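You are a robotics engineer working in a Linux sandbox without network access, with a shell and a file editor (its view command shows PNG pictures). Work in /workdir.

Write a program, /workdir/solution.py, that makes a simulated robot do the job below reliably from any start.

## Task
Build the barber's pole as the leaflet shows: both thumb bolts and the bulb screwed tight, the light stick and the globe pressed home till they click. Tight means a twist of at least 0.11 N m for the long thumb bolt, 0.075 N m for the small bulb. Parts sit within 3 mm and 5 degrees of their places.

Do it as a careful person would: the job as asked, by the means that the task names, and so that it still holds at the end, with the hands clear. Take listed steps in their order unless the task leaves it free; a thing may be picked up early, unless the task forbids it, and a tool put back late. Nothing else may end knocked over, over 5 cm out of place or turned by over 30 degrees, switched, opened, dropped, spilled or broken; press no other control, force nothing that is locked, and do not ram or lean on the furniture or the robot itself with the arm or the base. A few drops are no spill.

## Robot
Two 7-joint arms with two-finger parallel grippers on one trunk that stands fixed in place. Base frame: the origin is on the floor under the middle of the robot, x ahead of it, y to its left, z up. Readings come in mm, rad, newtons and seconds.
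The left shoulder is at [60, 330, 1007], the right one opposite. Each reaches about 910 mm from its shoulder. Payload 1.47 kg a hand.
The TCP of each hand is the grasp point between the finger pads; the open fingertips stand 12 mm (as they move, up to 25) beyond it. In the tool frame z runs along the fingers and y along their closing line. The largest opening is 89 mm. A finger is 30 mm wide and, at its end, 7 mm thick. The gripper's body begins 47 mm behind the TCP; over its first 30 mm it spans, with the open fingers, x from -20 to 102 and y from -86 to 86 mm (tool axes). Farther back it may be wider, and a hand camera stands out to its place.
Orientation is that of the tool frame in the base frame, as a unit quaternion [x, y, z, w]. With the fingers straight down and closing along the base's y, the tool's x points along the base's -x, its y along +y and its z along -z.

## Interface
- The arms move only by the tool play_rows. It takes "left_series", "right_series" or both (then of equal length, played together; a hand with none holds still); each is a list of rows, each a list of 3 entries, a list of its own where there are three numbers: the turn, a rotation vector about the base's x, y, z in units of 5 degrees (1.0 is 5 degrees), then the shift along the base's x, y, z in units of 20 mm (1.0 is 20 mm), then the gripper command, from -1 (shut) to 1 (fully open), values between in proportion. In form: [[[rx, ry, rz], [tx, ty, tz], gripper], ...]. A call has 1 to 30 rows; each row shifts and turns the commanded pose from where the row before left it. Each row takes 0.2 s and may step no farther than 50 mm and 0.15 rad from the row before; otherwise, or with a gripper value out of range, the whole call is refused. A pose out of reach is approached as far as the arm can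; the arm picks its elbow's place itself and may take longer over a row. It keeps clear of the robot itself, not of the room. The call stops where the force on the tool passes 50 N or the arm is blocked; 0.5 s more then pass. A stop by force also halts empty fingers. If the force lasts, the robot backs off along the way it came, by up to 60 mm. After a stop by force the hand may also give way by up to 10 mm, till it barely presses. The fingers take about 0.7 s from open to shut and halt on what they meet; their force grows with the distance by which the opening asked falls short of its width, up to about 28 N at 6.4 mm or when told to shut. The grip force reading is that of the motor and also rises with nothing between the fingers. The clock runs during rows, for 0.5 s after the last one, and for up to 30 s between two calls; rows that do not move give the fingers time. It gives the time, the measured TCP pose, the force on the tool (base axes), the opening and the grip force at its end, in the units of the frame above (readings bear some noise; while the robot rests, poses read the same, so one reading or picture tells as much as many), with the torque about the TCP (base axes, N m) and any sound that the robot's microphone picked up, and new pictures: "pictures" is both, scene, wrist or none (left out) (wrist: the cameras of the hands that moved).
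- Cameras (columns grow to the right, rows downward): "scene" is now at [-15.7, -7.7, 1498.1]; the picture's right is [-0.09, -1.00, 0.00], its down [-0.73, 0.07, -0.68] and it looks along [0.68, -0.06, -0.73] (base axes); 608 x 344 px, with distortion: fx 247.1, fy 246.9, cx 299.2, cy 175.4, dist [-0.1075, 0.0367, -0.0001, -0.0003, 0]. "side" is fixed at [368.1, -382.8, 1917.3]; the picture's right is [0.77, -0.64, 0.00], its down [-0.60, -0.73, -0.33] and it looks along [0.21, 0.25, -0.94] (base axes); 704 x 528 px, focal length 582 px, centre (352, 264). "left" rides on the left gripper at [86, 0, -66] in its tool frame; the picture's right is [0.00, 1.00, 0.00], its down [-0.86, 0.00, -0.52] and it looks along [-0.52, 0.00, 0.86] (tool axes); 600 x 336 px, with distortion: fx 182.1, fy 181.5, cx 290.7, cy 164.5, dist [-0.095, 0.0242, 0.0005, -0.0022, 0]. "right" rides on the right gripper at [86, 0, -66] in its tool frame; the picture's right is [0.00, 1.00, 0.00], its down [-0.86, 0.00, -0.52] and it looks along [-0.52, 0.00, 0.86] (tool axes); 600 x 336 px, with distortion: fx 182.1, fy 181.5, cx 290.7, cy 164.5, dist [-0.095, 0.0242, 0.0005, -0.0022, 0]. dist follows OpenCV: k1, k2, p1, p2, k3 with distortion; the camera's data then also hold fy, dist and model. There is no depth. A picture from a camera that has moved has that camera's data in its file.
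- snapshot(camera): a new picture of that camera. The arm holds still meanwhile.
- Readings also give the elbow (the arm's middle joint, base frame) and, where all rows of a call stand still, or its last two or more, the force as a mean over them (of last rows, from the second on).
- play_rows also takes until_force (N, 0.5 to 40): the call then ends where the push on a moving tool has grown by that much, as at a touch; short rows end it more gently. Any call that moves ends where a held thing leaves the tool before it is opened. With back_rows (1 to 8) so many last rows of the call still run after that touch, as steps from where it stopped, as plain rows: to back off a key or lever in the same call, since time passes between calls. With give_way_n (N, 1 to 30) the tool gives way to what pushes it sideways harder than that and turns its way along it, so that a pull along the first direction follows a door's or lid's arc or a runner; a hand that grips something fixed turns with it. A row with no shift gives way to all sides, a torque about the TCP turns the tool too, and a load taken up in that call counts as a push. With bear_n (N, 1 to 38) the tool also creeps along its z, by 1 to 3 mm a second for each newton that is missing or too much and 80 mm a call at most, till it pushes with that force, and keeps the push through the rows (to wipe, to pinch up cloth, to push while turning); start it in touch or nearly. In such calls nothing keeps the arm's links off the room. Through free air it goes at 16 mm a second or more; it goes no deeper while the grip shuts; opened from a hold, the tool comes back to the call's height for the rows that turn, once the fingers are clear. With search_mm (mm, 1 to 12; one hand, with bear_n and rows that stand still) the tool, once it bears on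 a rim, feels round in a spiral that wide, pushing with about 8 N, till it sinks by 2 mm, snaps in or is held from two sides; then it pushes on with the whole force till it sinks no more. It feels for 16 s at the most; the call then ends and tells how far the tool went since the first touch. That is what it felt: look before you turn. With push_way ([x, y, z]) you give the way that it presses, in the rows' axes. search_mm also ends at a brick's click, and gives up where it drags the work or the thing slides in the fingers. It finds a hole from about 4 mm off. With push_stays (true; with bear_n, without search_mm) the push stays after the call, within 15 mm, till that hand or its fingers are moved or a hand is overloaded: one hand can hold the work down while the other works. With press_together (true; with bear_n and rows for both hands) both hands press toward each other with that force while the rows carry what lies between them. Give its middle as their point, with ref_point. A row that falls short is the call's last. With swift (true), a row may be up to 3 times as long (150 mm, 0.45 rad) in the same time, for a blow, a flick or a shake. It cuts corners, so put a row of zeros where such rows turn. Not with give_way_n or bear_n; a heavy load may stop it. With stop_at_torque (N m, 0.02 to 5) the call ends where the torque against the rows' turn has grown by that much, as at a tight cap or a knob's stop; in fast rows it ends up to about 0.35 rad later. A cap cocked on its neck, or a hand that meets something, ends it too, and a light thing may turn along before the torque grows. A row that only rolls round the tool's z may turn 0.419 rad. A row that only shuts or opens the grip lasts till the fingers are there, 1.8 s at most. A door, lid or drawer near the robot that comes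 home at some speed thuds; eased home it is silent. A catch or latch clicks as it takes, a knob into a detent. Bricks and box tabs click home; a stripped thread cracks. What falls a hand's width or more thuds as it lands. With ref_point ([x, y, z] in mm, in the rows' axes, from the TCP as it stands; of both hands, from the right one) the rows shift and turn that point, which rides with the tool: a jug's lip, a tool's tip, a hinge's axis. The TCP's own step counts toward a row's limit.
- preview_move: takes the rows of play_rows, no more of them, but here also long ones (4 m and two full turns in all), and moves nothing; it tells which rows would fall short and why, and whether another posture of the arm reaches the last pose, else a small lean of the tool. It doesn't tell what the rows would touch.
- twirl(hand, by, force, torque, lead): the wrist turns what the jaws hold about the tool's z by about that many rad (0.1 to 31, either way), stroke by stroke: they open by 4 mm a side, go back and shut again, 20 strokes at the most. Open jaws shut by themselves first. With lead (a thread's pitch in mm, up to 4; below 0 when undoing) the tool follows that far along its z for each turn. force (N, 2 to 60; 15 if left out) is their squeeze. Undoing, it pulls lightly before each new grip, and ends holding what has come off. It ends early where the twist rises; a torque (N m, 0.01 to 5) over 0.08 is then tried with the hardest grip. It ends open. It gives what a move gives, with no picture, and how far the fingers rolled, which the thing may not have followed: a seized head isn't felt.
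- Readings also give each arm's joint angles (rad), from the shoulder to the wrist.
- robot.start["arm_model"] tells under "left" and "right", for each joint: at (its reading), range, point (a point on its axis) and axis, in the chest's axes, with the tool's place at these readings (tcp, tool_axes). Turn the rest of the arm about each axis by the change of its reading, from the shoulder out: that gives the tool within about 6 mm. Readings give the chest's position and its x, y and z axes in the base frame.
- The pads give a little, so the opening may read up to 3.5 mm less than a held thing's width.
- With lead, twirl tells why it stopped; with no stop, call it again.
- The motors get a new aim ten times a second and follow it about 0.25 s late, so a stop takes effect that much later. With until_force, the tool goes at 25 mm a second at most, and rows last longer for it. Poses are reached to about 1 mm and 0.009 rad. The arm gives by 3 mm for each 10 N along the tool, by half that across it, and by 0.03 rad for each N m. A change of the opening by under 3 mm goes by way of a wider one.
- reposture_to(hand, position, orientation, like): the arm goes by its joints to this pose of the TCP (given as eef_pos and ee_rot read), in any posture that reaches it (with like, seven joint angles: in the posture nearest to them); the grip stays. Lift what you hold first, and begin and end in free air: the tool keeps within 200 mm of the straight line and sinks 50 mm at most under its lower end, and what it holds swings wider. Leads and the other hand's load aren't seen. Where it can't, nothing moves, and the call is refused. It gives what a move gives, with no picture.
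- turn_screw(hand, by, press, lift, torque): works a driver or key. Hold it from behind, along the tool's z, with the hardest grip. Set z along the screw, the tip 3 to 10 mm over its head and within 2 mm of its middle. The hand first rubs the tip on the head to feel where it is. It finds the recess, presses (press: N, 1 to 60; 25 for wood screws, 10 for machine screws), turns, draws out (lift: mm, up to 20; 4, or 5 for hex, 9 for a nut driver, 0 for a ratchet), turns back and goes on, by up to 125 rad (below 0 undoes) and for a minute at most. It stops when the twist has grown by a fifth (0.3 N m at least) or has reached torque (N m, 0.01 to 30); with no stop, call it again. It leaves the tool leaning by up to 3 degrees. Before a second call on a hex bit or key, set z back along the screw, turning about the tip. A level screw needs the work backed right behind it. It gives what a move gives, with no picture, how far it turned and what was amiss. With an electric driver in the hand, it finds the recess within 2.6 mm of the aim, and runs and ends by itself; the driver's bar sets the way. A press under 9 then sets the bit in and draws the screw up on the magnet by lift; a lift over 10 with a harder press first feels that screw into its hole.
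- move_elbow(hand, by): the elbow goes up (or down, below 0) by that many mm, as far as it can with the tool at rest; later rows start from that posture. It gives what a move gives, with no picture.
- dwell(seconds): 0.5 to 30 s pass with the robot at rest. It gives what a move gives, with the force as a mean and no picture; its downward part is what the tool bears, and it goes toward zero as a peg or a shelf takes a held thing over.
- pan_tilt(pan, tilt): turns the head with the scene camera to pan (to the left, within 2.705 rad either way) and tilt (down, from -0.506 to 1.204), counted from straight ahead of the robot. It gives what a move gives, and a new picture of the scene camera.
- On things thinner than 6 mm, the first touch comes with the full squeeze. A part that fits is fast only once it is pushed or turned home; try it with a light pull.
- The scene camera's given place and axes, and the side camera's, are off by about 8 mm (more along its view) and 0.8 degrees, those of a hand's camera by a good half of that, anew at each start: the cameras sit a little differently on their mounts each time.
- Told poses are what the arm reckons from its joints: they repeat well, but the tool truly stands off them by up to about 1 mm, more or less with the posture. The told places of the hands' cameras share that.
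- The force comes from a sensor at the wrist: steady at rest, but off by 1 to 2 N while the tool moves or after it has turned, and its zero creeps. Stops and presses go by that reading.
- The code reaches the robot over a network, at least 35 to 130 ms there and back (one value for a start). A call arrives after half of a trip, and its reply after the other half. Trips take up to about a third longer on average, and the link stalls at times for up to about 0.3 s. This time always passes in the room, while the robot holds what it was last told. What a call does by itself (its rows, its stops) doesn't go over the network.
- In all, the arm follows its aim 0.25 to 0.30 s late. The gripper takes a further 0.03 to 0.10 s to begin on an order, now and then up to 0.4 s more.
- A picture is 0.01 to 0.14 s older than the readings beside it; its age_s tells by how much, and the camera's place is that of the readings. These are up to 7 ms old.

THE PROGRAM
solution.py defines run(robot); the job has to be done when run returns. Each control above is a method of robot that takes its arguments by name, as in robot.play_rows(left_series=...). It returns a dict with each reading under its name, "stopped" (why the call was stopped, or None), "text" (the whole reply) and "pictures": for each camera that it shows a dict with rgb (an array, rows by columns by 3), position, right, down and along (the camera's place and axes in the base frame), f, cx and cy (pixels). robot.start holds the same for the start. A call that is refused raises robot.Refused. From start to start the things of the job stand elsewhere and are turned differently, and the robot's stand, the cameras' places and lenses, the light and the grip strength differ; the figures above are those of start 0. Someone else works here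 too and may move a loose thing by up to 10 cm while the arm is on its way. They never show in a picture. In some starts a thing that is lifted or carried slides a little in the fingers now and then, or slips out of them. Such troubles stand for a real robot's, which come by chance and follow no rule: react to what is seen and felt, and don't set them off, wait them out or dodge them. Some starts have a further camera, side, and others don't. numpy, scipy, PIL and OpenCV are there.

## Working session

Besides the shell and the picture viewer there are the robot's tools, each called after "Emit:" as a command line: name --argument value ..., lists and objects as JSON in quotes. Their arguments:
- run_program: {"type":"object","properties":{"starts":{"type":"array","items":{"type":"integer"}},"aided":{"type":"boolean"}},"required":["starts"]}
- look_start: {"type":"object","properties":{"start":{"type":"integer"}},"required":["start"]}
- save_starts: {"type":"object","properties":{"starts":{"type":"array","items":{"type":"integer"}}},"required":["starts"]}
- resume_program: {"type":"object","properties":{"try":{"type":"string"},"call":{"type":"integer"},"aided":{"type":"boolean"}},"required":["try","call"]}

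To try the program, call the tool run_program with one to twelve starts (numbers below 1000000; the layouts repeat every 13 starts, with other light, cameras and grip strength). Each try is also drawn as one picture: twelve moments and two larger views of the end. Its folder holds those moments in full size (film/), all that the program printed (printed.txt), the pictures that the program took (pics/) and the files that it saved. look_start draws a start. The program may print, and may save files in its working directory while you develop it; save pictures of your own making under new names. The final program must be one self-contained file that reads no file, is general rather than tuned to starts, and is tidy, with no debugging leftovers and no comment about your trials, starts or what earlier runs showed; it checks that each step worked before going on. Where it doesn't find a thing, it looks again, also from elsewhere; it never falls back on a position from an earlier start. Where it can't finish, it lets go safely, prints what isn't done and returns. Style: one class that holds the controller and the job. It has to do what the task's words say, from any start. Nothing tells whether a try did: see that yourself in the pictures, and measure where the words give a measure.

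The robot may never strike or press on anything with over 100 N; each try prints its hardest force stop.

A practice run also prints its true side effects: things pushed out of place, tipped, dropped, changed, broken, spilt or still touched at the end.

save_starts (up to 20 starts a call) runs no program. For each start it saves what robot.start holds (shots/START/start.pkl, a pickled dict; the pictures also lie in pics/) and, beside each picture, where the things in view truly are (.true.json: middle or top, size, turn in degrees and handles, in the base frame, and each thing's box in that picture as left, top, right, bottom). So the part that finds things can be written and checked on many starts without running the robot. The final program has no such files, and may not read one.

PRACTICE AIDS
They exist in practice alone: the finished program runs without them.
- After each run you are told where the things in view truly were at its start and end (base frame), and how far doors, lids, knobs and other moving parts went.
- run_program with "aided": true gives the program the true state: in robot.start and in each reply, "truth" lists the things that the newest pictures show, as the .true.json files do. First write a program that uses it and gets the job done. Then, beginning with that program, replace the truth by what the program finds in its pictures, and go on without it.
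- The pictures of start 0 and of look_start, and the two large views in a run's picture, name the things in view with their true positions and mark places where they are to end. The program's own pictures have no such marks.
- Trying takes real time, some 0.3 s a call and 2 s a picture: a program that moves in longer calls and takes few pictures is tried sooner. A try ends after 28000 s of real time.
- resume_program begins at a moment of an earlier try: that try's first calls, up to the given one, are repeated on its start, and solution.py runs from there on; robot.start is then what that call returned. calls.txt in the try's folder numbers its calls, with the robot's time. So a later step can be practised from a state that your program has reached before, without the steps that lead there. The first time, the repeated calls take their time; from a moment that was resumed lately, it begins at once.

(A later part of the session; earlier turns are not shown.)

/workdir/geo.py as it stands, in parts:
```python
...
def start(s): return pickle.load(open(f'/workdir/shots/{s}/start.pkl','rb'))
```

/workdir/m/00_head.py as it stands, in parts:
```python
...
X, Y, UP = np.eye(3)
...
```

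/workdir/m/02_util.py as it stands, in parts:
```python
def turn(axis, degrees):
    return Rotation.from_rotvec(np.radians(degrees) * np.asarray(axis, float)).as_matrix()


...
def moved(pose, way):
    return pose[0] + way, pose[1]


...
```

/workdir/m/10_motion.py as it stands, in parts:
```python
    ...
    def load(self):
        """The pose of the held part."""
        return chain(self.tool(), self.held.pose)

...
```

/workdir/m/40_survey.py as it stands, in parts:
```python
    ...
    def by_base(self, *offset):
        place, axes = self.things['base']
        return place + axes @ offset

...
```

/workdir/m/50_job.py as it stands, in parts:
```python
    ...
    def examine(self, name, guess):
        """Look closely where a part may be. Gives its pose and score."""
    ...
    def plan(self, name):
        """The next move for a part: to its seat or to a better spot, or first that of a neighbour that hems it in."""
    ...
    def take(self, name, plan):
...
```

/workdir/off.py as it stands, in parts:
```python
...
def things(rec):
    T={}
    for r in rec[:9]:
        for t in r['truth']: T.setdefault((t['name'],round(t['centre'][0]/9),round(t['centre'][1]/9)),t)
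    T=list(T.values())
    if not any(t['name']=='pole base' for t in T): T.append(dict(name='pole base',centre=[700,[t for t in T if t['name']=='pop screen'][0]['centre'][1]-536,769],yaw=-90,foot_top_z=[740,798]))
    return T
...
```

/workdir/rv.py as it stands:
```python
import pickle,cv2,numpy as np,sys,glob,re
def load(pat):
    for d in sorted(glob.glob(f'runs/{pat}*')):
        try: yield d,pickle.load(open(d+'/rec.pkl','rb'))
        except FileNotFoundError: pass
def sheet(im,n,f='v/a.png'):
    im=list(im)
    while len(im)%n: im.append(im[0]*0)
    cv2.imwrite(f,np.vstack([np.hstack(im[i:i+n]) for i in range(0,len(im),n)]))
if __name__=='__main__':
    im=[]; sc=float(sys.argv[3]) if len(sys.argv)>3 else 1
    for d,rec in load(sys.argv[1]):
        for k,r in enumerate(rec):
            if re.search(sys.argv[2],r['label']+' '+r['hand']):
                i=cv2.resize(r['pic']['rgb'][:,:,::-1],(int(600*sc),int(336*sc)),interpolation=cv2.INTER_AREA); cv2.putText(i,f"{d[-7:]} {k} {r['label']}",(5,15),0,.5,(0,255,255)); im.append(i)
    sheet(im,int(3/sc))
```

Emit:
run_program --starts '[156,157,158,159,160,161,162,163]'

```text
start 156: the program ran to its end; ended at 1187 s after 664 calls; force stops 0; side effects: none; picture: runs/035_start156/film.png
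truly, at the start (base frame, mm): drive ring middle [808.0, 61.0, 750.0], turned -63.0 degrees; striped drum middle [782.0, 293.0, 799.0], turned 36.0 degrees; top bush middle [585.0, 223.0, 748.0], turned 89.0 degrees; clear tube middle [571.0, 105.0, 815.0], turned 90.0 degrees; brass collar middle [579.0, 309.0, 749.0], turned 114.0 degrees; hollow pillar middle [714.0, -345.0, 820.0], turned -77.0 degrees; hollow pillar middle [726.0, -395.0, 820.0], turned -77.0 degrees; pole crown middle [573.0, -36.0, 759.0], turned -82.0 degrees; name plate middle [631.0, -278.0, 766.0], turned -77.0 degrees; light stick middle [664.0, -410.0, 813.0], turned -77.0 degrees; long thumb bolt middle [691.0, -243.0, 835.0], turned -77.0 degrees; long thumb bolt middle [703.0, -294.0, 835.0], turned -77.0 degrees; small bulb middle [588.0, -164.0, 761.0], turned -116.0 degrees; white globe middle [743.0, -527.0, 772.0], turned 67.0 degrees; pole base middle [700.0, -90.0, 769.0], turned -90.0 degrees; pop screen middle [660.0, 446.0, 824.0], turned -90.0 degrees
truly, at the end (base frame, mm): drive ring middle [699.0, -91.0, 793.0], turned -93.0 degrees; striped drum middle [699.0, -91.0, 847.0], turned -118.0 degrees; top bush middle [699.0, -91.0, 908.0], turned 71.0 degrees; clear tube middle [699.0, -90.0, 851.0], turned 80.0 degrees; brass collar middle [699.0, -91.0, 785.0], turned 83.0 degrees; hollow pillar middle [699.0, -135.0, 855.0], turned 69.0 degrees; hollow pillar middle [699.0, -45.0, 855.0], turned -79.0 degrees; pole crown middle [699.0, -90.0, 939.0], turned -90.0 degrees; name plate middle [654.0, -89.0, 793.0], turned -90.0 degrees; light stick middle [699.0, -90.0, 847.0], turned -50.0 degrees; long thumb bolt middle [699.0, -135.0, 865.0], turned -68.0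 degrees; long thumb bolt middle [700.0, -45.0, 865.0], turned -96.0 degrees; small bulb middle [699.0, -90.0, 966.0], turned -116.0 degrees; white globe middle [699.0, -90.0, 976.0], turned 121.0 degrees; pop screen middle [660.0, 446.0, 824.0], turned -90.0 degrees; square post middle [690.0, 504.0, 819.0], turned -90.0 degrees
the drum slipped from the fingers
end {'drum': 13, 'bolt 2': 13, 'plate': 16}

start 157: the program ran to its end; ended at 1093 s after 617 calls; force stops 0; side effects: none; picture: runs/035_start157/film.png
truly, at the start (base frame, mm): drive ring middle [660.0, 352.0, 750.0], turned 75.0 degrees; striped drum middle [915.0, 311.0, 799.0], turned -173.0 degrees; top bush middle [579.0, 66.0, 748.0], turned 120.0 degrees; clear tube middle [740.0, 280.0, 815.0], turned 66.0 degrees; brass collar middle [557.0, 202.0, 749.0], turned 122.0 degrees; hollow pillar middle [721.0, -392.0, 820.0], turned -106.0 degrees; hollow pillar middle [706.0, -442.0, 820.0], turned -106.0 degrees; pole crown middle [693.0, 168.0, 759.0], turned 161.0 degrees; name plate middle [681.0, -293.0, 766.0], turned -106.0 degrees; light stick middle [645.0, -424.0, 813.0], turned -106.0 degrees; long thumb bolt middle [750.0, -292.0, 835.0], turned -106.0 degrees; long thumb bolt middle [735.0, -342.0, 835.0], turned -106.0 degrees; small bulb middle [620.0, -183.0, 761.0], turned -99.0 degrees; white globe middle [750.0, -178.0, 772.0], turned -9.0 degrees; pole base middle [700.0, -40.0, 769.0], turned -90.0 degrees
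truly, at the end (base frame, mm): drive ring middle [701.0, -39.0, 793.0], turned 55.0 degrees; striped drum middle [701.0, -40.0, 847.0], turned 166.0 degrees; top bush middle [701.0, -40.0, 908.0], turned 120.0 degrees; clear tube middle [700.0, -40.0, 851.0], turned 34.0 degrees; brass collar middle [700.0, -39.0, 785.0], turned 102.0 degrees; hollow pillar middle [700.0, -85.0, 855.0], turned -51.0 degrees; hollow pillar middle [701.0, 6.0, 855.0], turned -102.0 degrees; pole crown middle [701.0, -40.0, 939.0], turned 89.0 degrees; name plate middle [655.0, -39.0, 793.0], turned -91.0 degrees; light stick middle [700.0, -40.0, 847.0], turned -81.0 degrees; long thumb bolt middle [700.0, -85.0, 865.0], turned -90.0 degrees; long thumb bolt middle [701.0, 5.0, 865.0], turned -71.0 degrees; small bulb middle [701.0, -40.0, 966.0], turned -90.0 degrees; white globe middle [701.0, -40.0, 976.0], turned 11.0 degrees; pop screen middle [660.0, 496.0, 824.0], turned -90.0 degrees; pole parts stand middle [697.0, -357.0, 774.0], turned -106.0 degrees
end {'stick': 22}

start 158: the program ran to its end; ended at 1043 s after 586 calls; force stops 0; side effects: none; picture: runs/035_start158/film.png
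truly, at the start (base frame, mm): drive ring middle [608.0, 335.0, 750.0], turned 22.0 degrees; striped drum middle [700.0, 300.0, 799.0], turned -157.0 degrees; top bush middle [547.0, 141.0, 748.0], turned 40.0 degrees; clear tube middle [698.0, 407.0, 815.0], turned 150.0 degrees; brass collar middle [542.0, 233.0, 749.0], turned -74.0 degrees; hollow pillar middle [714.0, -310.0, 820.0], turned -96.0 degrees; hollow pillar middle [709.0, -362.0, 820.0], turned -96.0 degrees; pole crown middle [706.0, 158.0, 759.0], turned -157.0 degrees; name plate middle [657.0, -220.0, 766.0], turned -96.0 degrees; light stick middle [646.0, -356.0, 813.0], turned -96.0 degrees; long thumb bolt middle [724.0, -207.0, 835.0], turned -96.0 degrees; long thumb bolt middle [719.0, -259.0, 835.0], turned -96.0 degrees; small bulb middle [847.0, -191.0, 761.0], turned -31.0 degrees; white globe middle [561.0, -149.0, 772.0], turned 134.0 degrees; pomade tin lid middle [132.0, -500.0, 1127.0], turned 180.0 degrees; pomade tin middle [132.0, -500.0, 1119.0], turned 180.0 degrees
truly, at the end (base frame, mm): drive ring middle [699.0, 9.0, 793.0], turned 1.0 degrees; striped drum middle [699.0, 9.0, 847.0], turned 171.0 degrees; top bush middle [699.0, 9.0, 908.0], turned 33.0 degrees; clear tube middle [699.0, 9.0, 851.0], turned 107.0 degrees; brass collar middle [700.0, 9.0, 785.0], turned -75.0 degrees; hollow pillar middle [698.0, -36.0, 855.0], turned -42.0 degrees; hollow pillar middle [700.0, 54.0, 855.0], turned -91.0 degrees; pole crown middle [699.0, 9.0, 939.0], turned -91.0 degrees; name plate middle [654.0, 10.0, 793.0], turned -92.0 degrees; light stick middle [699.0, 9.0, 847.0], turned -61.0 degrees; long thumb bolt middle [698.0, -36.0, 865.0], turned -86.0 degrees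; long thumb bolt middle [700.0, 54.0, 865.0], turned -85.0 degrees; small bulb middle [699.0, 9.0, 966.0], turned -12.0 degrees; white globe middle [699.0, 9.0, 976.0], turned 153.0 degrees; pop screen middle [660.0, 546.0, 824.0], turned -90.0 degrees; pole parts stand middle [684.0, -281.0, 774.0], turned -96.0 degrees
end {'plate': 13}

start 159: the program ran to its end; ended at 1130 s after 659 calls; force stops 0; side effects: none; picture: runs/035_start159/film.png
truly, at the start (base frame, mm): drive ring middle [573.0, 279.0, 750.0], turned -13.0 degrees; striped drum middle [569.0, -5.0, 799.0], turned 164.0 degrees; top bush middle [749.0, 462.0, 748.0], turned -93.0 degrees; clear tube middle [592.0, 167.0, 815.0], turned 81.0 degrees; brass collar middle [675.0, 323.0, 749.0], turned -176.0 degrees; hollow pillar middle [734.0, -291.0, 820.0], turned -90.0 degrees; hollow pillar middle [734.0, -343.0, 820.0], turned -90.0 degrees; pole crown middle [712.0, 172.0, 759.0], turned -25.0 degrees; name plate middle [668.0, -207.0, 766.0], turned -90.0 degrees; light stick middle [670.0, -343.0, 813.0], turned -90.0 degrees; long thumb bolt middle [734.0, -187.0, 835.0], turned -90.0 degrees; long thumb bolt middle [734.0, -239.0, 835.0], turned -90.0 degrees; small bulb middle [867.0, -238.0, 761.0], turned -153.0 degrees; white globe middle [567.0, -163.0, 772.0], turned 97.0 degrees; pomade tin middle [132.0, -500.0, 1119.0], turned 180.0 degrees; pomade tin lid middle [132.0, -500.0, 1127.0], turned 180.0 degrees
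truly, at the end (base frame, mm): drive ring middle [700.0, 9.0, 793.0], turned -23.0 degrees; striped drum middle [699.0, 10.0, 847.0], turned 163.0 degrees; top bush middle [700.0, 9.0, 908.0], turned -171.0 degrees; clear tube middle [700.0, 9.0, 851.0], turned 72.0 degrees; brass collar middle [699.0, 9.0, 785.0], turned 157.0 degrees; hollow pillar middle [700.0, -36.0, 855.0], turned -40.0 degrees; hollow pillar middle [701.0, 54.0, 855.0], turned -90.0 degrees; pole crown middle [700.0, 9.0, 939.0], turned -91.0 degrees; name plate middle [668.0, -207.0, 766.0], turned -90.0 degrees; light stick middle [700.0, 9.0, 847.0], turned -60.0 degrees; long thumb bolt middle [700.0, -36.0, 865.0], turned -106.0 degrees; long thumb bolt middle [700.0, 54.0, 865.0], turned -85.0 degrees; small bulb middle [926.0, -205.0, 751.0], turned 120.0 degrees; white globe middle [567.0, -163.0, 772.0], turned 97.0 degrees; pop screen middle [660.0, 546.0, 824.0], turned -90.0 degrees; pole parts stand middle [701.0, -265.0, 774.0], turned -90.0 degrees
the bulb is not where it was
Stopped: the bulb is not to be seen. Not done: fit the bulb, fit the globe, fit the plate, tighten the bulb
end {}

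start 160: the program ran to its end; ended at 1340 s after 813 calls; force stops 0; side effects: none; picture: runs/035_start160/film.png
truly, at the start (base frame, mm): drive ring middle [781.0, -158.0, 750.0], turned -112.0 degrees; striped drum middle [822.0, -266.0, 799.0], turned 97.0 degrees; top bush middle [732.0, -223.0, 748.0], turned 77.0 degrees; clear tube middle [636.0, -227.0, 815.0], turned -133.0 degrees; brass collar middle [728.0, -48.0, 749.0], turned -68.0 degrees; hollow pillar middle [285.0, -576.0, 820.0], turned -131.0 degrees; hollow pillar middle [251.0, -615.0, 820.0], turned -131.0 degrees; pole crown middle [727.0, -370.0, 759.0], turned -12.0 degrees; name plate middle [289.0, -469.0, 766.0], turned -131.0 degrees; light stick middle [202.0, -573.0, 813.0], turned -131.0 degrees; long thumb bolt middle [352.0, -497.0, 835.0], turned -131.0 degrees; long thumb bolt middle [318.0, -536.0, 835.0], turned -131.0 degrees; small bulb middle [402.0, -719.0, 761.0], turned -117.0 degrees; white globe middle [499.0, -309.0, 772.0], turned -90.0 degrees; pole parts stand middle [277.0, -534.0, 774.0], turned -131.0 degrees; pomade tin middle [-225.0, -412.0, 1119.0], turned 135.0 degrees
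truly, at the end (base frame, mm): drive ring middle [536.0, -452.0, 793.0], turned -106.0 degrees; striped drum middle [536.0, -452.0, 847.0], turned 77.0 degrees; top bush middle [537.0, -452.0, 908.0], turned 118.0 degrees; clear tube middle [536.0, -452.0, 851.0], turned -163.0 degrees; brass collar middle [536.0, -452.0, 785.0], turned -129.0 degrees; hollow pillar middle [505.0, -484.0, 855.0], turned -94.0 degrees; hollow pillar middle [569.0, -421.0, 855.0], turned -175.0 degrees; pole crown middle [537.0, -453.0, 939.0], turned 45.0 degrees; name plate middle [505.0, -420.0, 793.0], turned 45.0 degrees; light stick middle [537.0, -453.0, 847.0], turned 148.0 degrees; long thumb bolt middle [504.0, -484.0, 865.0], turned -98.0 degrees; long thumb bolt middle [569.0, -421.0, 865.0], turned -144.0 degrees; small bulb middle [537.0, -453.0, 966.0], turned -87.0 degrees; white globe middle [537.0, -453.0, 976.0], turned -101.0 degrees; pole base middle [537.0, -453.0, 769.0], turned -136.0 degrees
the stick does not go into its place
end {'stick': 93, 'plate': 19}

start 161: the program ran to its end; ended at 1235 s after 748 calls; force stops 0; side effects: none; picture: runs/035_start161/film.png
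truly, at the start (base frame, mm): drive ring middle [649.0, -129.0, 750.0], turned -35.0 degrees; striped drum middle [538.0, 166.0, 799.0], turned -66.0 degrees; top bush middle [554.0, 321.0, 748.0], turned -30.0 degrees; clear tube middle [807.0, 436.0, 815.0], turned 110.0 degrees; brass collar middle [632.0, 332.0, 749.0], turned 94.0 degrees; hollow pillar middle [739.0, -300.0, 820.0], turned -80.0 degrees; hollow pillar middle [749.0, -351.0, 820.0], turned -80.0 degrees; pole crown middle [670.0, 188.0, 759.0], turned 147.0 degrees; name plate middle [660.0, -229.0, 766.0], turned -80.0 degrees; light stick middle [686.0, -363.0, 813.0], turned -80.0 degrees; long thumb bolt middle [721.0, -198.0, 835.0], turned -80.0 degrees; long thumb bolt middle [730.0, -249.0, 835.0], turned -80.0 degrees; small bulb middle [559.0, -34.0, 761.0], turned -8.0 degrees; white globe middle [862.0, -90.0, 772.0], turned 129.0 degrees; pole base middle [700.0, 10.0, 769.0], turned -90.0 degrees
truly, at the end (base frame, mm): drive ring middle [699.0, 10.0, 793.0], turned -28.0 degrees; striped drum middle [699.0, 10.0, 847.0], turned -77.0 degrees; top bush middle [699.0, 10.0, 908.0], turned -64.0 degrees; clear tube middle [700.0, 10.0, 851.0], turned 72.0 degrees; brass collar middle [699.0, 9.0, 785.0], turned 64.0 degrees; hollow pillar middle [699.0, -35.0, 855.0], turned -30.0 degrees; hollow pillar middle [700.0, 55.0, 855.0], turned 102.0 degrees; pole crown middle [699.0, 10.0, 939.0], turned 90.0 degrees; name plate middle [655.0, 10.0, 793.0], turned -90.0 degrees; light stick middle [700.0, 10.0, 847.0], turned -50.0 degrees; long thumb bolt middle [700.0, -35.0, 865.0], turned -84.0 degrees; long thumb bolt middle [700.0, 55.0, 865.0], turned -81.0 degrees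; small bulb middle [699.0, 10.0, 966.0], turned -9.0 degrees; white globe middle [699.0, 10.0, 976.0], turned 139.0 degrees; pop screen middle [660.0, 546.0, 824.0], turned -90.0 degrees; pole parts stand middle [702.0, -280.0, 774.0], turned -80.0 degrees
the pillar 1 slipped from the fingers
end {'tube': 27, 'pillar 1': 24, 'plate': 13}

start 162: the program ran to its end; ended at 1032 s after 589 calls; force stops 0; side effects: none; picture: runs/035_start162/film.png
truly, at the start (base frame, mm): drive ring middle [774.0, 307.0, 750.0], turned 105.0 degrees; striped drum middle [701.0, 81.0, 799.0], turned 168.0 degrees; top bush middle [575.0, 63.0, 748.0], turned 32.0 degrees; clear tube middle [561.0, 271.0, 815.0], turned 28.0 degrees; brass collar middle [700.0, 178.0, 749.0], turned 108.0 degrees; hollow pillar middle [648.0, -397.0, 820.0], turned -90.0 degrees; hollow pillar middle [647.0, -449.0, 820.0], turned -90.0 degrees; pole crown middle [548.0, -129.0, 759.0], turned 169.0 degrees; name plate middle [582.0, -313.0, 766.0], turned -90.0 degrees; light stick middle [583.0, -449.0, 813.0], turned -90.0 degrees; long thumb bolt middle [648.0, -293.0, 835.0], turned -90.0 degrees; long thumb bolt middle [648.0, -345.0, 835.0], turned -90.0 degrees; small bulb middle [843.0, -141.0, 761.0], turned 27.0 degrees; white globe middle [791.0, -342.0, 772.0], turned 35.0 degrees; pomade tin middle [132.0, -600.0, 1119.0], turned 180.0 degrees; pomade tin lid middle [132.0, -600.0, 1127.0], turned 180.0 degrees
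truly, at the end (base frame, mm): drive ring middle [700.0, -90.0, 793.0], turned 54.0 degrees; striped drum middle [700.0, -90.0, 847.0], turned 157.0 degrees; top bush middle [700.0, -90.0, 908.0], turned 12.0 degrees; clear tube middle [700.0, -90.0, 851.0], turned 7.0 degrees; brass collar middle [700.0, -90.0, 785.0], turned 90.0 degrees; hollow pillar middle [699.0, -136.0, 855.0], turned -50.0 degrees; hollow pillar middle [701.0, -46.0, 855.0], turned -80.0 degrees; pole crown middle [700.0, -91.0, 939.0], turned 89.0 degrees; name plate middle [655.0, -90.0, 793.0], turned -91.0 degrees; light stick middle [700.0, -91.0, 847.0], turned -60.0 degrees; long thumb bolt middle [699.0, -136.0, 865.0], turned -90.0 degrees; long thumb bolt middle [701.0, -46.0, 865.0], turned -100.0 degrees; small bulb middle [700.0, -91.0, 966.0], turned 16.0 degrees; white globe middle [700.0, -91.0, 976.0], turned 74.0 degrees; pop screen middle [660.0, 446.0, 824.0], turned -90.0 degrees; pole parts stand middle [615.0, -371.0, 774.0], turned -90.0 degrees
end {'plate': 13}

start 163: the program ran to its end; ended at 1051 s after 585 calls; force stops 0; side effects: none; picture: runs/035_start163/film.png
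truly, at the start (base frame, mm): drive ring middle [712.0, 343.0, 750.0], turned -139.0 degrees; striped drum middle [550.0, 287.0, 799.0], turned 178.0 degrees; top bush middle [850.0, 250.0, 748.0], turned 152.0 degrees; clear tube middle [590.0, 110.0, 815.0], turned 81.0 degrees; brass collar middle [643.0, 264.0, 749.0], turned 6.0 degrees; hollow pillar middle [713.0, -331.0, 820.0], turned -87.0 degrees; hollow pillar middle [715.0, -383.0, 820.0], turned -87.0 degrees; pole crown middle [750.0, 111.0, 759.0], turned 21.0 degrees; name plate middle [643.0, -250.0, 766.0], turned -87.0 degrees; light stick middle [651.0, -386.0, 813.0], turned -87.0 degrees; long thumb bolt middle [708.0, -227.0, 835.0], turned -87.0 degrees; long thumb bolt middle [710.0, -279.0, 835.0], turned -87.0 degrees; small bulb middle [556.0, -191.0, 761.0], turned 93.0 degrees; white globe middle [873.0, -317.0, 772.0], turned 46.0 degrees; pole parts stand middle [679.0, -307.0, 774.0], turned -87.0 degrees; pole base middle [700.0, -40.0, 769.0], turned -90.0 degrees
truly, at the end (base frame, mm): drive ring middle [700.0, -40.0, 793.0], turned -158.0 degrees; striped drum middle [700.0, -40.0, 847.0], turned 148.0 degrees; top bush middle [699.0, -40.0, 908.0], turned 133.0 degrees; clear tube middle [699.0, -40.0, 851.0], turned 72.0 degrees; brass collar middle [699.0, -41.0, 785.0], turned -16.0 degrees; hollow pillar middle [699.0, -85.0, 855.0], turned -51.0 degrees; hollow pillar middle [700.0, 5.0, 855.0], turned -80.0 degrees; pole crown middle [699.0, -40.0, 939.0], turned 89.0 degrees; name plate middle [654.0, -40.0, 793.0], turned -90.0 degrees; light stick middle [699.0, -40.0, 847.0], turned -61.0 degrees; long thumb bolt middle [699.0, -85.0, 865.0], turned -110.0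 degrees; long thumb bolt middle [700.0, 5.0, 865.0], turned -87.0 degrees; small bulb middle [699.0, -40.0, 966.0], turned 94.0 degrees; white globe middle [699.0, -40.0, 976.0], turned 76.0 degrees; pop screen middle [660.0, 496.0, 824.0], turned -90.0 degrees; pole parts stand middle [679.0, -307.0, 774.0], turned -87.0 degrees
end {'plate': 13}
```

```bash
cd /workdir && grep -n -v '^\[[0-9]* [0-9]*\]    \.' runs/035_start159/log.txt | tail -60 | cut -c1-200; cat nv.py; cat fe.py
```

```text
438:[397 680] sight bolt 2  0.55 [ 736.3 -188.4  749. ] tilt [0. 0.] yaw -0.2 
440:[399 681] hold bolt 2  0.00 [ 736.1 -187.4  749. ] tilt [ 0.  -0.1] yaw -0.2 
444:[403 690] hold bolt 2  0.59 [651.8 -53.9 955.7] tilt [ 0.1 -0.2] yaw 10.0 
445:[403 690] pole base  0.44 [702.5   7.9 740. ] tilt [0. 0.] yaw -0.2 
446:[403 690] mouth base  0.00 [702.2   8.  740. ] tilt [0. 0.] yaw -0.2 
459:[416 712] pole base  0.46 [701.8   7.5 740. ] tilt [0. 0.] yaw -0.2 
460:[416 712] seat bolt 2 dz 0.9 0.42 [701.1 -37.6 784. ] tilt [ 0.2 -0. ] yaw -0.6 
461:[416 712] RESULT ok bolt 2 1
462:[416 712] SCREW bolt 1
468:[422 719] pole base  0.44 [700.    9.8 740. ] tilt [0. 0.] yaw -0.6 
469:[422 719] head base  0.67 [700.3   9.8 740. ] tilt [0. 0.] yaw -0.2 
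496:[448 778] SCREW bolt 2
502:[454 786] pole base  0.46 [702.8   8.3 740. ] tilt [0. 0.] yaw -0.2 
503:[454 786] head base  0.61 [702.8   8.8 740. ] tilt [0. 0.] yaw -0.3 
534:[484 850] PLAN bulb right  lean 35 take 10 put 30 0.5s None cant 0 w23
539:[489 864] sight bulb  0.61 [ 868.7 -240.2  740. ] tilt [0. 0.] yaw -0.2 
543:[493 869] sight bulb  0.09 [ 865.1 -242.2  740. ] tilt [0. 0.] yaw -0.2 
557:[510 894] examine bulb  0.05 [ 867.3 -236.2  740. ] tilt [0. 0.] yaw -12.6 
558:[510 894]     mid [ 867.3 -236.2  761.2] az 0 tilt 0.0
585:[544 934] scan rack 0.45 [ 702.7 -267.1  740. ] [0. 0. 1.] yaw -0  2nd 0.16 5.0s
586:[544 934] scan bulb 0.34 [ 946.2 -200.6  750.8] [-0.9 -0.4  0. ] yaw -159  2nd 0.24 4.7s
591:[549 950] examine bulb  0.17 [ 914.4 -209.6  740. ] tilt [0. 0.] yaw -8.4 
592:[549 950]     mid [ 914.4 -209.6  761.2] az 0 tilt 0.0
596:[553 957] examine bulb  0.17 [ 913.5 -209.8  740. ] tilt [0. 0.] yaw -8.4 
597:[553 957]     mid [ 913.5 -209.8  761.2] az 0 tilt 0.0
601:[557 964] examine bulb  0.17 [ 913.7 -210.5  740. ] tilt [0. 0.] yaw -6.8 
602:[557 964]     mid [ 913.7 -210.5  761.2] az 0 tilt 0.0
606:[561 970] examine bulb  0.18 [ 945.4 -195.9  757.9] tilt [-46.1 -28.9] yaw 28.5 
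607:[561 970]     mid [ 928.3 -206.6  751.3] az -148 tilt 108.3
608:[561 970] scan bulb 0.16 [ 911.7 -208.1  740. ] [0. 0. 1.] yaw 0  2nd 0.11 1.1s
612:[565 978] examine bulb  0.16 [ 946.  -195.9  750.8] tilt [-49.4 -29. ] yaw -149.6 
613:[565 978]     mid [ 927.7 -206.6  750.8] az -150 tilt 90.0
624:[583 997] scan rack 0.43 [ 701.2 -267.1  740. ] [0. 0. 1.] yaw -0  2nd 0.13 4.6s
625:[583 997] scan bulb 0.32 [ 947.2 -200.6  750.8] [-0.9 -0.3  0. ] yaw -160  2nd 0.27 3.6s
629:[587 1013] examine bulb  0.16 [ 914.6 -209.5  740. ] tilt [0. 0.] yaw 6.4 
630:[587 1013]     mid [ 914.6 -209.5  761.2] az 0 tilt 0.0
634:[591 1020] examine bulb  0.17 [ 912.9 -208.8  740. ] tilt [0. 0.] yaw -11.6 
635:[591 1020]     mid [ 912.9 -208.8  761.2] az 0 tilt 0.0
639:[595 1026] examine bulb  0.17 [ 946.4 -196.4  750.8] tilt [-50.2 -27.6] yaw -151.2 
640:[595 1026]     mid [ 927.8 -206.6  750.8] az -151 tilt 90.0
644:[599 1033] examine bulb  0.16 [ 908.9 -209.2  740. ] tilt [0. 0.] yaw -12.0 
645:[599 1033]     mid [ 908.9 -209.2  761.2] az 0 tilt 0.0
646:[599 1033] scan bulb 0.14 [ 914.2 -207.1  740. ] [0. 0. 1.] yaw 0  2nd 0.13 1.1s
650:[603 1040] examine bulb  0.16 [ 946.2 -195.7  750.8] tilt [-49.4 -29. ] yaw -149.6 
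651:[603 1040]     mid [ 927.9 -206.5  750.8] az -150 tilt 90.0
677:[636 1077] scan rack 0.45 [ 701.7 -267.1  740. ] [0. 0. 1.] yaw -0  2nd 0.11 5.7s
678:[636 1077] scan bulb 0.32 [ 947.2 -200.6  750.8] [-0.9 -0.3  0. ] yaw -160  2nd 0.28 3.5s
683:[641 1094] examine bulb  0.17 [ 913.8 -209.5  740. ] tilt [0. 0.] yaw -5.6 
684:[641 1094]     mid [ 913.8 -209.5  761.2] az 0 tilt 0.0
688:[645 1102] examine bulb  0.16 [ 914.1 -209.5  740. ] tilt [0. 0.] yaw -9.2 
689:[645 1102]     mid [ 914.1 -209.5  761.2] az 0 tilt 0.0
693:[649 1109] examine bulb  0.17 [ 914.  -210.7  740. ] tilt [0. 0.] yaw -6.4 
694:[649 1109]     mid [ 914.  -210.7  761.2] az 0 tilt 0.0
698:[653 1116] examine bulb  0.16 [ 914.  -209.8  740. ] tilt [0. 0.] yaw -6.4 
699:[653 1116]     mid [ 914.  -209.8  761.2] az 0 tilt 0.0
700:[653 1116] scan bulb 0.19 [ 913.7 -209.1  740. ] [0. 0. 1.] yaw 0  2nd 0.13 1.0s
704:[657 1123] examine bulb  0.17 [ 905.1 -211.1  740. ] tilt [0. 0.] yaw 15.6 
705:[657 1123]     mid [ 905.1 -211.1  761.2] az 0 tilt 0.0
706:[657 1123] RESULT bulb RuntimeError('the bulb is not to be seen') 1
709:[659 1130] shelf (159, 507)
from off import *
# nv.py RUN regex [size]
im=[]; n=int(sys.argv[3]) if len(sys.argv)>3 else 300
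for d,rec in load(sys.argv[1]):
    for r in rec:
        for tag,name,score,pose,shape,behind in r['notes']:
            t=f"{d.split('start')[1]}:{r['label']} {tag} {score:.2f}"
            if re.search(sys.argv[2],t):
                b=blank(); b.mount[r['hand']]=r['mount']; im.append(draw(b,mkview(b,r),shape,pose,n,behind,text=t))
sheet(im[:(1800//n)*(1500//n)],1800//n)
import cv2,glob,sys,numpy as np
# fe.py RUN: one end view of each start
I=[]
for d in sorted(glob.glob(f'runs/{sys.argv[1]}*')):
    f=sorted(glob.glob(d+'/film/*'))[int(sys.argv[2])]; i=cv2.imread(f); i=cv2.resize(i,(440,330),interpolation=cv2.INTER_AREA); cv2.putText(i,d.split('start')[1],(4,16),0,.6,(0,255,255),2); I.append(i)
while len(I)%4: I.append(I[0]*0)
cv2.imwrite('v/a.png',np.vstack([np.hstack(I[k:k+4]) for k in range(0,len(I),4)]))
```

```bash
cd /workdir && python fe.py 035 -1 && cp v/a.png v/end035.png
```

```text
(no output)
```

View /workdir/v/end035.png

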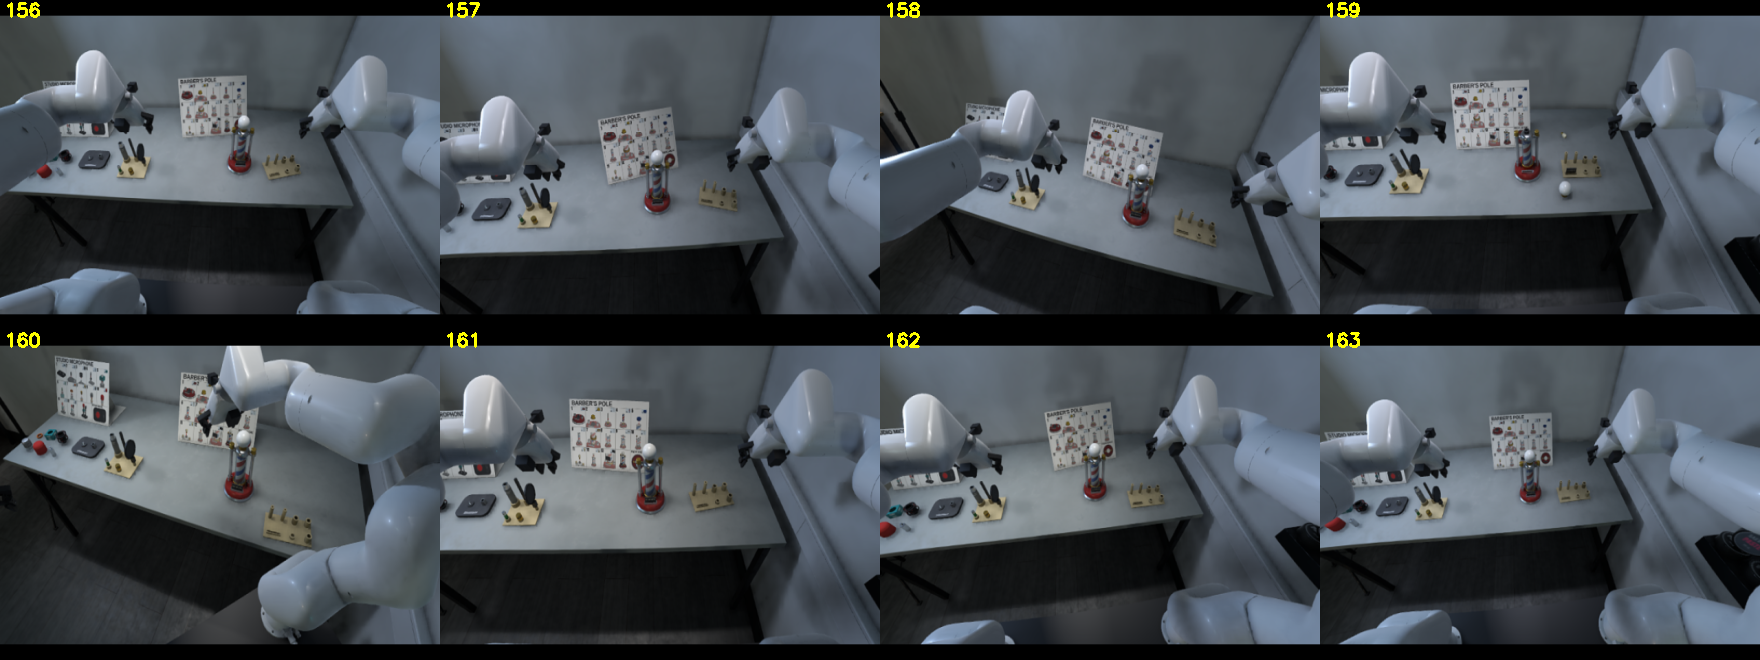

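```bash
cd /workdir && sed -n 534,558p runs/035_start159/log.txt | cut -c1-200; cat t34.py; cat off.py; python nv.py 035_start159 'sight.*|examine' 300 >/dev/null; python nv.py 035_start159 'bulb (sight|examine)' 300
```

```text
[484 850] PLAN bulb right  lean 35 take 10 put 30 0.5s None cant 0 w23
[485 851]    . r play  [ 691.4  -39.2 1037.7] F [0.2 0.4 0.1] Tz -0.05 gap 27.6 0.1 j3 0.028  
[486 854]    . r repo  [ 862.9 -237.7 1038.5] F [0.1 0.4 0.2] Tz -0.06 gap 27.6 0.1 j3 -0.026  
[487 855]    . r play  [ 862.9 -239.1 1038.5] F [0.4 0.2 0.3] Tz -0.04 gap 59.5 0.0 j3 -0.026  
[488 864]    . r play {'until_force': 10} [ 862.3 -238.7  843.1] F [ 0.2 -0.2 -0.2] Tz 0.02 gap 59.5 0.1 j3 -0.005  
[489 864] sight bulb  0.61 [ 868.7 -240.2  740. ] tilt [0. 0.] yaw -0.2 
[490 865]    . r play  [ 862.4 -238.7  843.5] F [ 0.   0.1 -0.4] Tz -0.01 gap 39.6 0.1 j3 -0.005  
[491 866]    . r play {'until_force': 4} [ 864.6 -241.6  819.3] F [0.2 0.  0.3] Tz 0.0 gap 39.6 0.2 j3 0.01  
[492 869]    . r play {'until_force': 4} [ 863.8 -240.5  788.7] F [-0.3 -0.3 -0.3] Tz 0.01 gap 39.6 0.0 j3 0.014  
[493 869] sight bulb  0.09 [ 865.1 -242.2  740. ] tilt [0. 0.] yaw -0.2 
[494 872]    . r play  [ 863.4 -239.2 1039.6] F [ 0.1 -0.4  0.2] Tz 0.03 gap 39.6 0.0 j3 -0.01  
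[495 875]    . r repo  [ 793.9 -134.2 1038.5] F [-0.1 -0.5  0.2] Tz 0.04 gap 39.6 0.0 j3 -0.023  
[496 876]    . r play  [ 793.9 -134.3 1038.5] F [-0.1 -0.2 -0.1] Tz 0.01 gap 88.8 0.1 j3 -0.023  
[497 878]    . r play  [ 793.9 -134.8  875.4] F [-0.5 -0.4 -0.4] Tz 0.05 gap 88.8 0.1 j3 -0.113  
[499 880]    . r play  [ 793.5 -133.9 1038.2] F [ 0.  -0.3 -0.2] Tz 0.03 gap 88.8 0.0 j3 -0.049  
[500 882]    . r repo  [ 733.3 -254.6 1038.3] F [-0.4 -0.3  0.3] Tz 0.01 gap 88.8 0.1 j3 0.009  
[501 884]    . r play  [ 733.9 -256.3  875.9] F [ 0.1 -0.1  0.1] Tz 0.0 gap 88.8 0.1 j3 0.007  
[503 885]    . r play  [ 733.9 -256.3 1037.7] F [0.1 0.  0.4] Tz 0.0 gap 88.8 0.0 j3 0.012  
[504 887]    . r repo  [ 819.3 -360.  1038. ] F [-0.1 -0.3  0. ] Tz 0.02 gap 88.8 0.1 j3 0.017  
[505 889]    . r play  [ 818.6 -359.6  876.9] F [ 0.  -0.2  0.2] Tz 0.02 gap 88.8 0.0 j3 0.11  
[507 891]    . r play  [ 818.1 -360.2 1037.3] F [ 0.  -0.5  0. ] Tz 0.04 gap 88.8 0.0 j3 0.047  
[508 893]    . r repo  [ 833.  -244.  1037.2] F [-0.5 -0.1  0. ] Tz 0.01 gap 88.8 0.1 j3 -0.002  
[509 894]    . r play  [ 833.6 -244.3  876.8] F [-0.1 -0.5  0.1] Tz 0.05 gap 88.8 0.1 j3 0.002  
[510 894] examine bulb  0.05 [ 867.3 -236.2  740. ] tilt [0. 0.] yaw -12.6 
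[510 894]     mid [ 867.3 -236.2  761.2] az 0 tilt 0.0
from off import *
import pickle
for run,st,key in (('034',153,'bulb'),('034',151,'bolt 2'),('031',120,'ring')):
    b=PoleBuilder(SimpleNamespace(start=pickle.load(open(f'shots/{st%13}/start.pkl','rb')))); vars(b).update(pickle.loads(pickle.load(open(f'runs/{run}_start{st}/states.pkl','rb'))[key][1]))
    b.tried=[(np.zeros(3),np.eye(3))]
    for _ in range(3):
        t=time.time()
        try: p=b.plan(key)
        except RuntimeError as e: print(st,e); break
        print(st,p.name,p.hand,round(p.cost,1),p.part[0].round(),p.spot and p.spot[0].round(),p.take[0].round(),f'{time.time()-t:.0f}s')
        if not p.spot: break
        b.things[p.name]=moved(p.spot,-3*UP)
import glob,time,sys
from rv import *
exec(compile(''.join(open(f).read() for f in sorted(glob.glob('m/*.py'))),'main','exec'))
np.set_printoptions(precision=2,suppress=True,linewidth=200)
def blank():
    b=PoleBuilder.__new__(PoleBuilder); b.mount={h:np.zeros(6) for h in HANDS}; return b
def mkview(b,r,margin=3):
    v=b.prepare(r['hand'],r['pic'],r['pose'],r['gap']); v.rgb=r['pic']['rgb'].astype('float32'); v.label=r['label']; v.tool=r['pose']; return v
def things(rec):
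    T={}
    for r in rec[:9]:
        for t in r['truth']: T.setdefault((t['name'],round(t['centre'][0]/9),round(t['centre'][1]/9)),t)
    T=list(T.values())
    if not any(t['name']=='pole base' for t in T): T.append(dict(name='pole base',centre=[700,[t for t in T if t['name']=='pop screen'][0]['centre'][1]-536,769],yaw=-90,foot_top_z=[740,798]))
    return T
def tpose(t): return np.r_[t['centre'][:2],t['foot_top_z'][0]].astype(float),turn(UP,t['yaw']+90)
def draw(b,v,shape,pose,n=360,behind=(),rad=None,text=''):
    P,_,_=b.visible(v,shape,pose,behind); u=b.project(v,pose[0]+P@pose[1].T) if len(P) else np.array([[300.,168]]); c=(u.min(0)+u.max(0))/2; rad=rad or int(np.ptp(u,axis=0).max()/2+10)
    i=cv2.getRectSubPix(v.rgb[:,:,::-1].copy(),(2*rad,2*rad),tuple(map(float,c))); i=cv2.resize((255*(i.clip(0,255)/255.)**.75).astype('uint8'),(n,n),interpolation=cv2.INTER_CUBIC)
    for q in (u-c)*n/2/rad+(n-1)/2: cv2.circle(i,tuple((q*16).round().astype(int)),14,(0,255,0),-1,cv2.LINE_AA,4)
    cv2.putText(i,text,(3,12),0,.42,(0,255,255))
    return i
def rims(items,shape,behind=()):
    """items: (b,view,pose)"""
    G={}
    for b,v,pose in items:
        P,U,N,W=b.edge_marks(v,shape,pose,behind)
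        if not len(P): continue
        eye=(b.camera(v)[0]-pose[0])@pose[1]; f=lambda Q:b.project(v,pose[0]+Q@pose[1].T)
        for i,s in enumerate(shape):
            for j,(Q,T) in enumerate(solid_edges(s,eye,.01)):
                k=norm(P[:,None]-Q).min(1)<1e-6
                if not k.any(): continue
                out=(P[k]-(s[1],s[2],0))*(1,1,0)
                if s[0]=='box': out=out-np.outer(out@T[0],T[0])
                out/=norm(out)[:,None]; u=f(P[k])
                G.setdefault((i,min(j,2+bool(s[6])) if s[0]!='box' else j),[]).append(np.c_[((U[k]-u)*N[k]).sum(1),((f(P[k]+out)-u)*N[k]).sum(1),((f(P[k]+UP)-u)*N[k]).sum(1),W[k]])
    for (i,j),g in sorted(G.items()):
        g=np.vstack(g); x=np.zeros(2); r=0
        for _ in range(8):
            w=g[:,3]/np.sqrt(1+((g[:,0]-g[:,1:3]@x)/.6)**2); A=g[:,1:3]*w[:,None]; x=np.linalg.solve(A.T@A+np.eye(2)*.5,A.T@(g[:,0]*w))
            w1=g[:,3]**2/(1+((g[:,0]-g[:,1]*r)/.6)**2); r=(w1*g[:,0]*g[:,1]).sum()/(w1*g[:,1]**2).sum()
        print('  ',shape[i],j,'n',len(g),'dr,dz',x,'dr %.2f w %.2f mad %.2f'%(r,g[:,3].mean(),np.median(np.abs(g[:,0]-g[:,1:3]@x))))
NAMES={'ring':'drive ring','stick':'light stick','drum':'striped drum','bush':'top bush','tube':'clear tube','collar':'brass collar','pillar':'hollow pillar','crown':'pole crown','bolt':'long thumb bolt','bulb':'small bulb','globe':'white globe','plate':'name plate'}
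def data(pat='018'):
    M=pickle.load(open('mounts.pkl','rb'))
    for d,rec in load(pat):
        b=blank(); b.base={}
        for h in HANDS:
            if (d[-2:],h) in M: b.mount[h],b.base[h]=M[d[-2:],h]
        yield d[-2:],b,rec,things(rec)
BASE=SHAPES['base']
def rackpose(T):
    P=[t for t in T if t['name'] in('hollow pillar','long thumb bolt')]; A=tpose(P[0])[1]
    return np.r_[np.mean([t['centre'][:2] for t in P],0),740]-33*A[:,0],A
```

View /workdir/v/a.png

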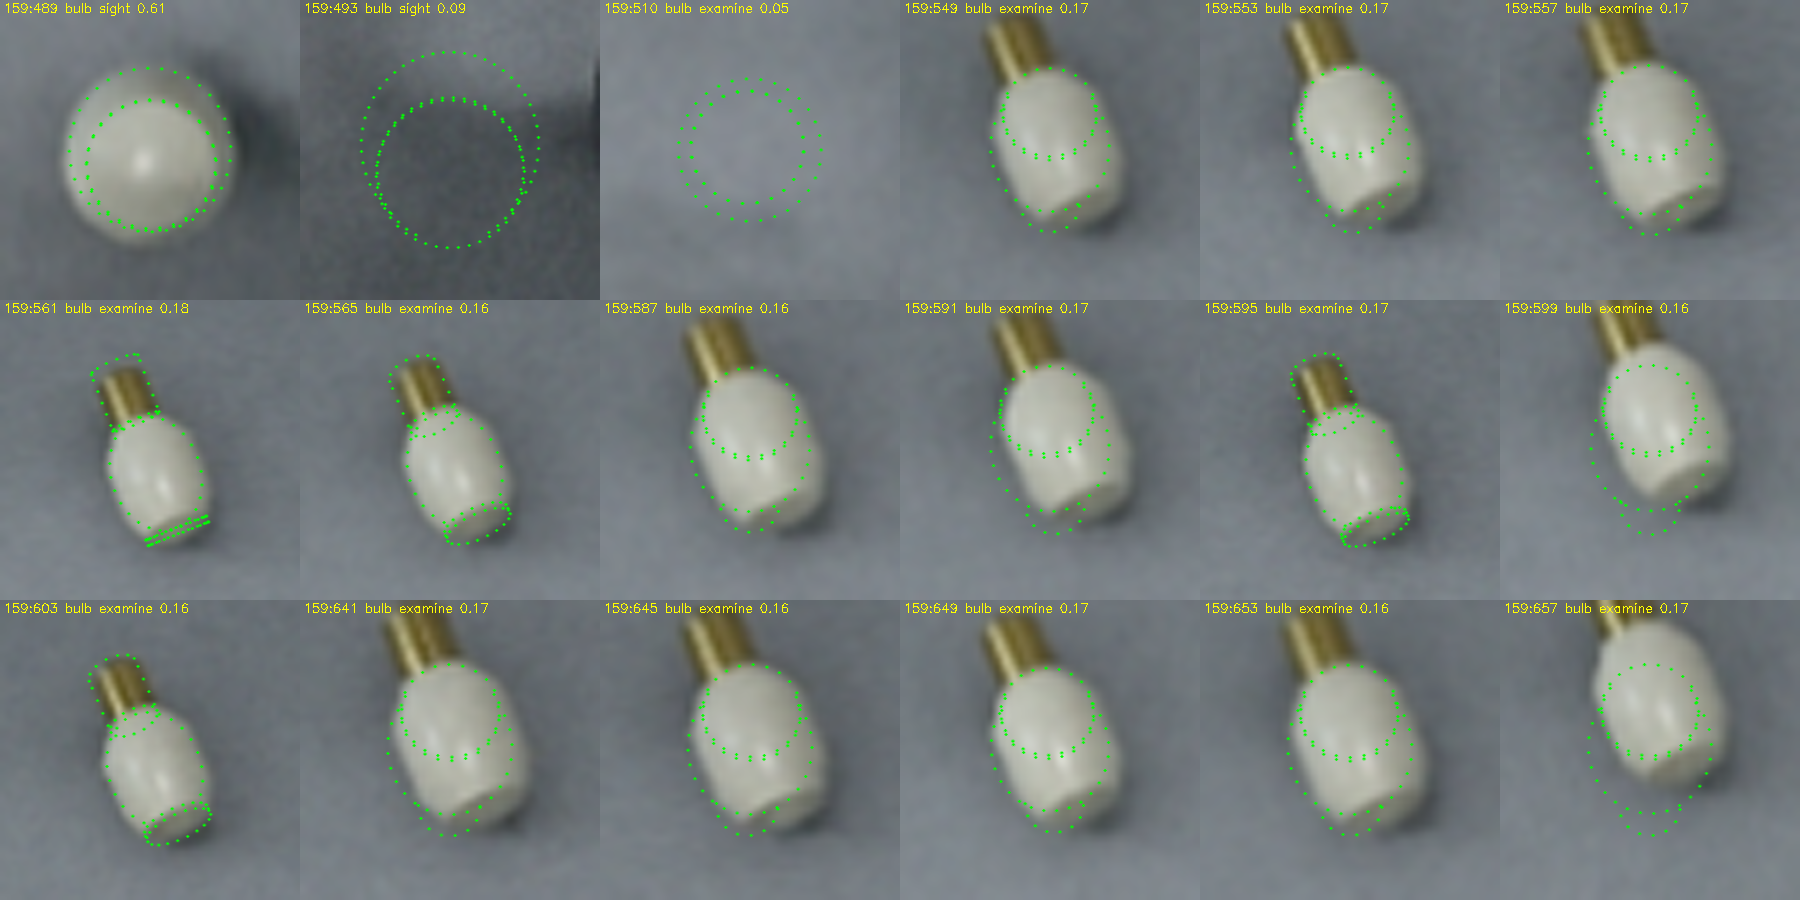

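```bash
cd /workdir && cat ed.py && cat > t35.py <<'E'
from off import *
import pickle
class B(PoleBuilder):
    def travel(s,*a): pass
    def grip(s,*a): pass
    def move(s,*a,**k): pass
    def look(s): return 1
    def settle(s,v,n,g): return g,len(v)
def mk(run,st,key,C=B):
    b=C(SimpleNamespace(start=pickle.load(open(f'shots/{st%13}/start.pkl','rb')))); vars(b).update(pickle.loads(pickle.load(open(f'runs/{run}_start{st}/states.pkl','rb'))[key][1])); return b
if __name__=='__main__':
  for run,st,key in (('035',159,'bulb'),('035',160,'bulb')):
    b=mk(run,st,key); b.things.pop(key)
    for x in range(320,-200,-40):
        print(f'{x:5}',''.join(str(b.examine(key,(b.by_base(x,y,0),np.eye(3)))[1]) for y in range(600,-600,-40)))
  b=mk('035',159,'bulb'); b.tried=[(np.zeros(3),np.eye(3))]
  b.things['bulb']=(np.array([946,-196,750.8]),turn(UP,-150)@turn(Y,90))
  for _ in range(3):
        t=time.time()
        try: p=b.plan('bulb')
        except RuntimeError as e: print(e); break
        print(p.name,p.hand,round(p.cost,1),p.part[0].round(),p.spot and p.spot[0].round(),p.take[0].round(),f'{time.time()-t:.0f}s')
        if not p.spot: break
        b.things[p.name]=moved(p.spot,-3*UP)
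E
python t35.py
```

```text
def sub(f,*pairs):
    s=open(f).read()
    for a,b in pairs:
        assert a in s,a
        s=s.replace(a,b)
    open(f,'w').write(s)
def between(f,a,b,new):
    s=open(f).read(); i=s.index(a); j=s.index(b,i+1) if b else len(s)
    open(f,'w').write(s[:i]+new+s[j:])
  320 000000000000000000000000000000
  280 011111111111100000111111111111
  240 001111111111111111111111111111
  200 001112222211111111112244443333
  160 013444444444442124333344444444
  120 444444444444444444433344444444
   80 444443334333444444433344444444
   40 444444334334444444443444444444
    0 444444334444444444444444444444
  -40 444444333444444444444444444444
  -80 444444344444444444444444444444
 -120 444444444444444444444444444444
 -160 444444444444444444444444444444
  320 000000011112444444444444444444
  280 000000111144444444444444444444
  240 000001112444444444444444444444
  200 000011144444444442333444444444
  160 000111444443332212333344444444
  120 001112444332344444433344444444
   80 011124444324444444433344444444
   40 011144443224444444443334444444
    0 111444443334444444444444444444
  -40 111444443334444444444444444444
  -80 114444443333444444444444444444
 -120 144444444333444444434444444443
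 -160 444444444433334333334444444333
bulb right 37.8 [ 946. -196.  751.] [577. 125. 754.] [-16.   0.  49.] 3s
bulb right 15.2 [577. 125. 751.] None [-17.   0.  45.] 0s
```

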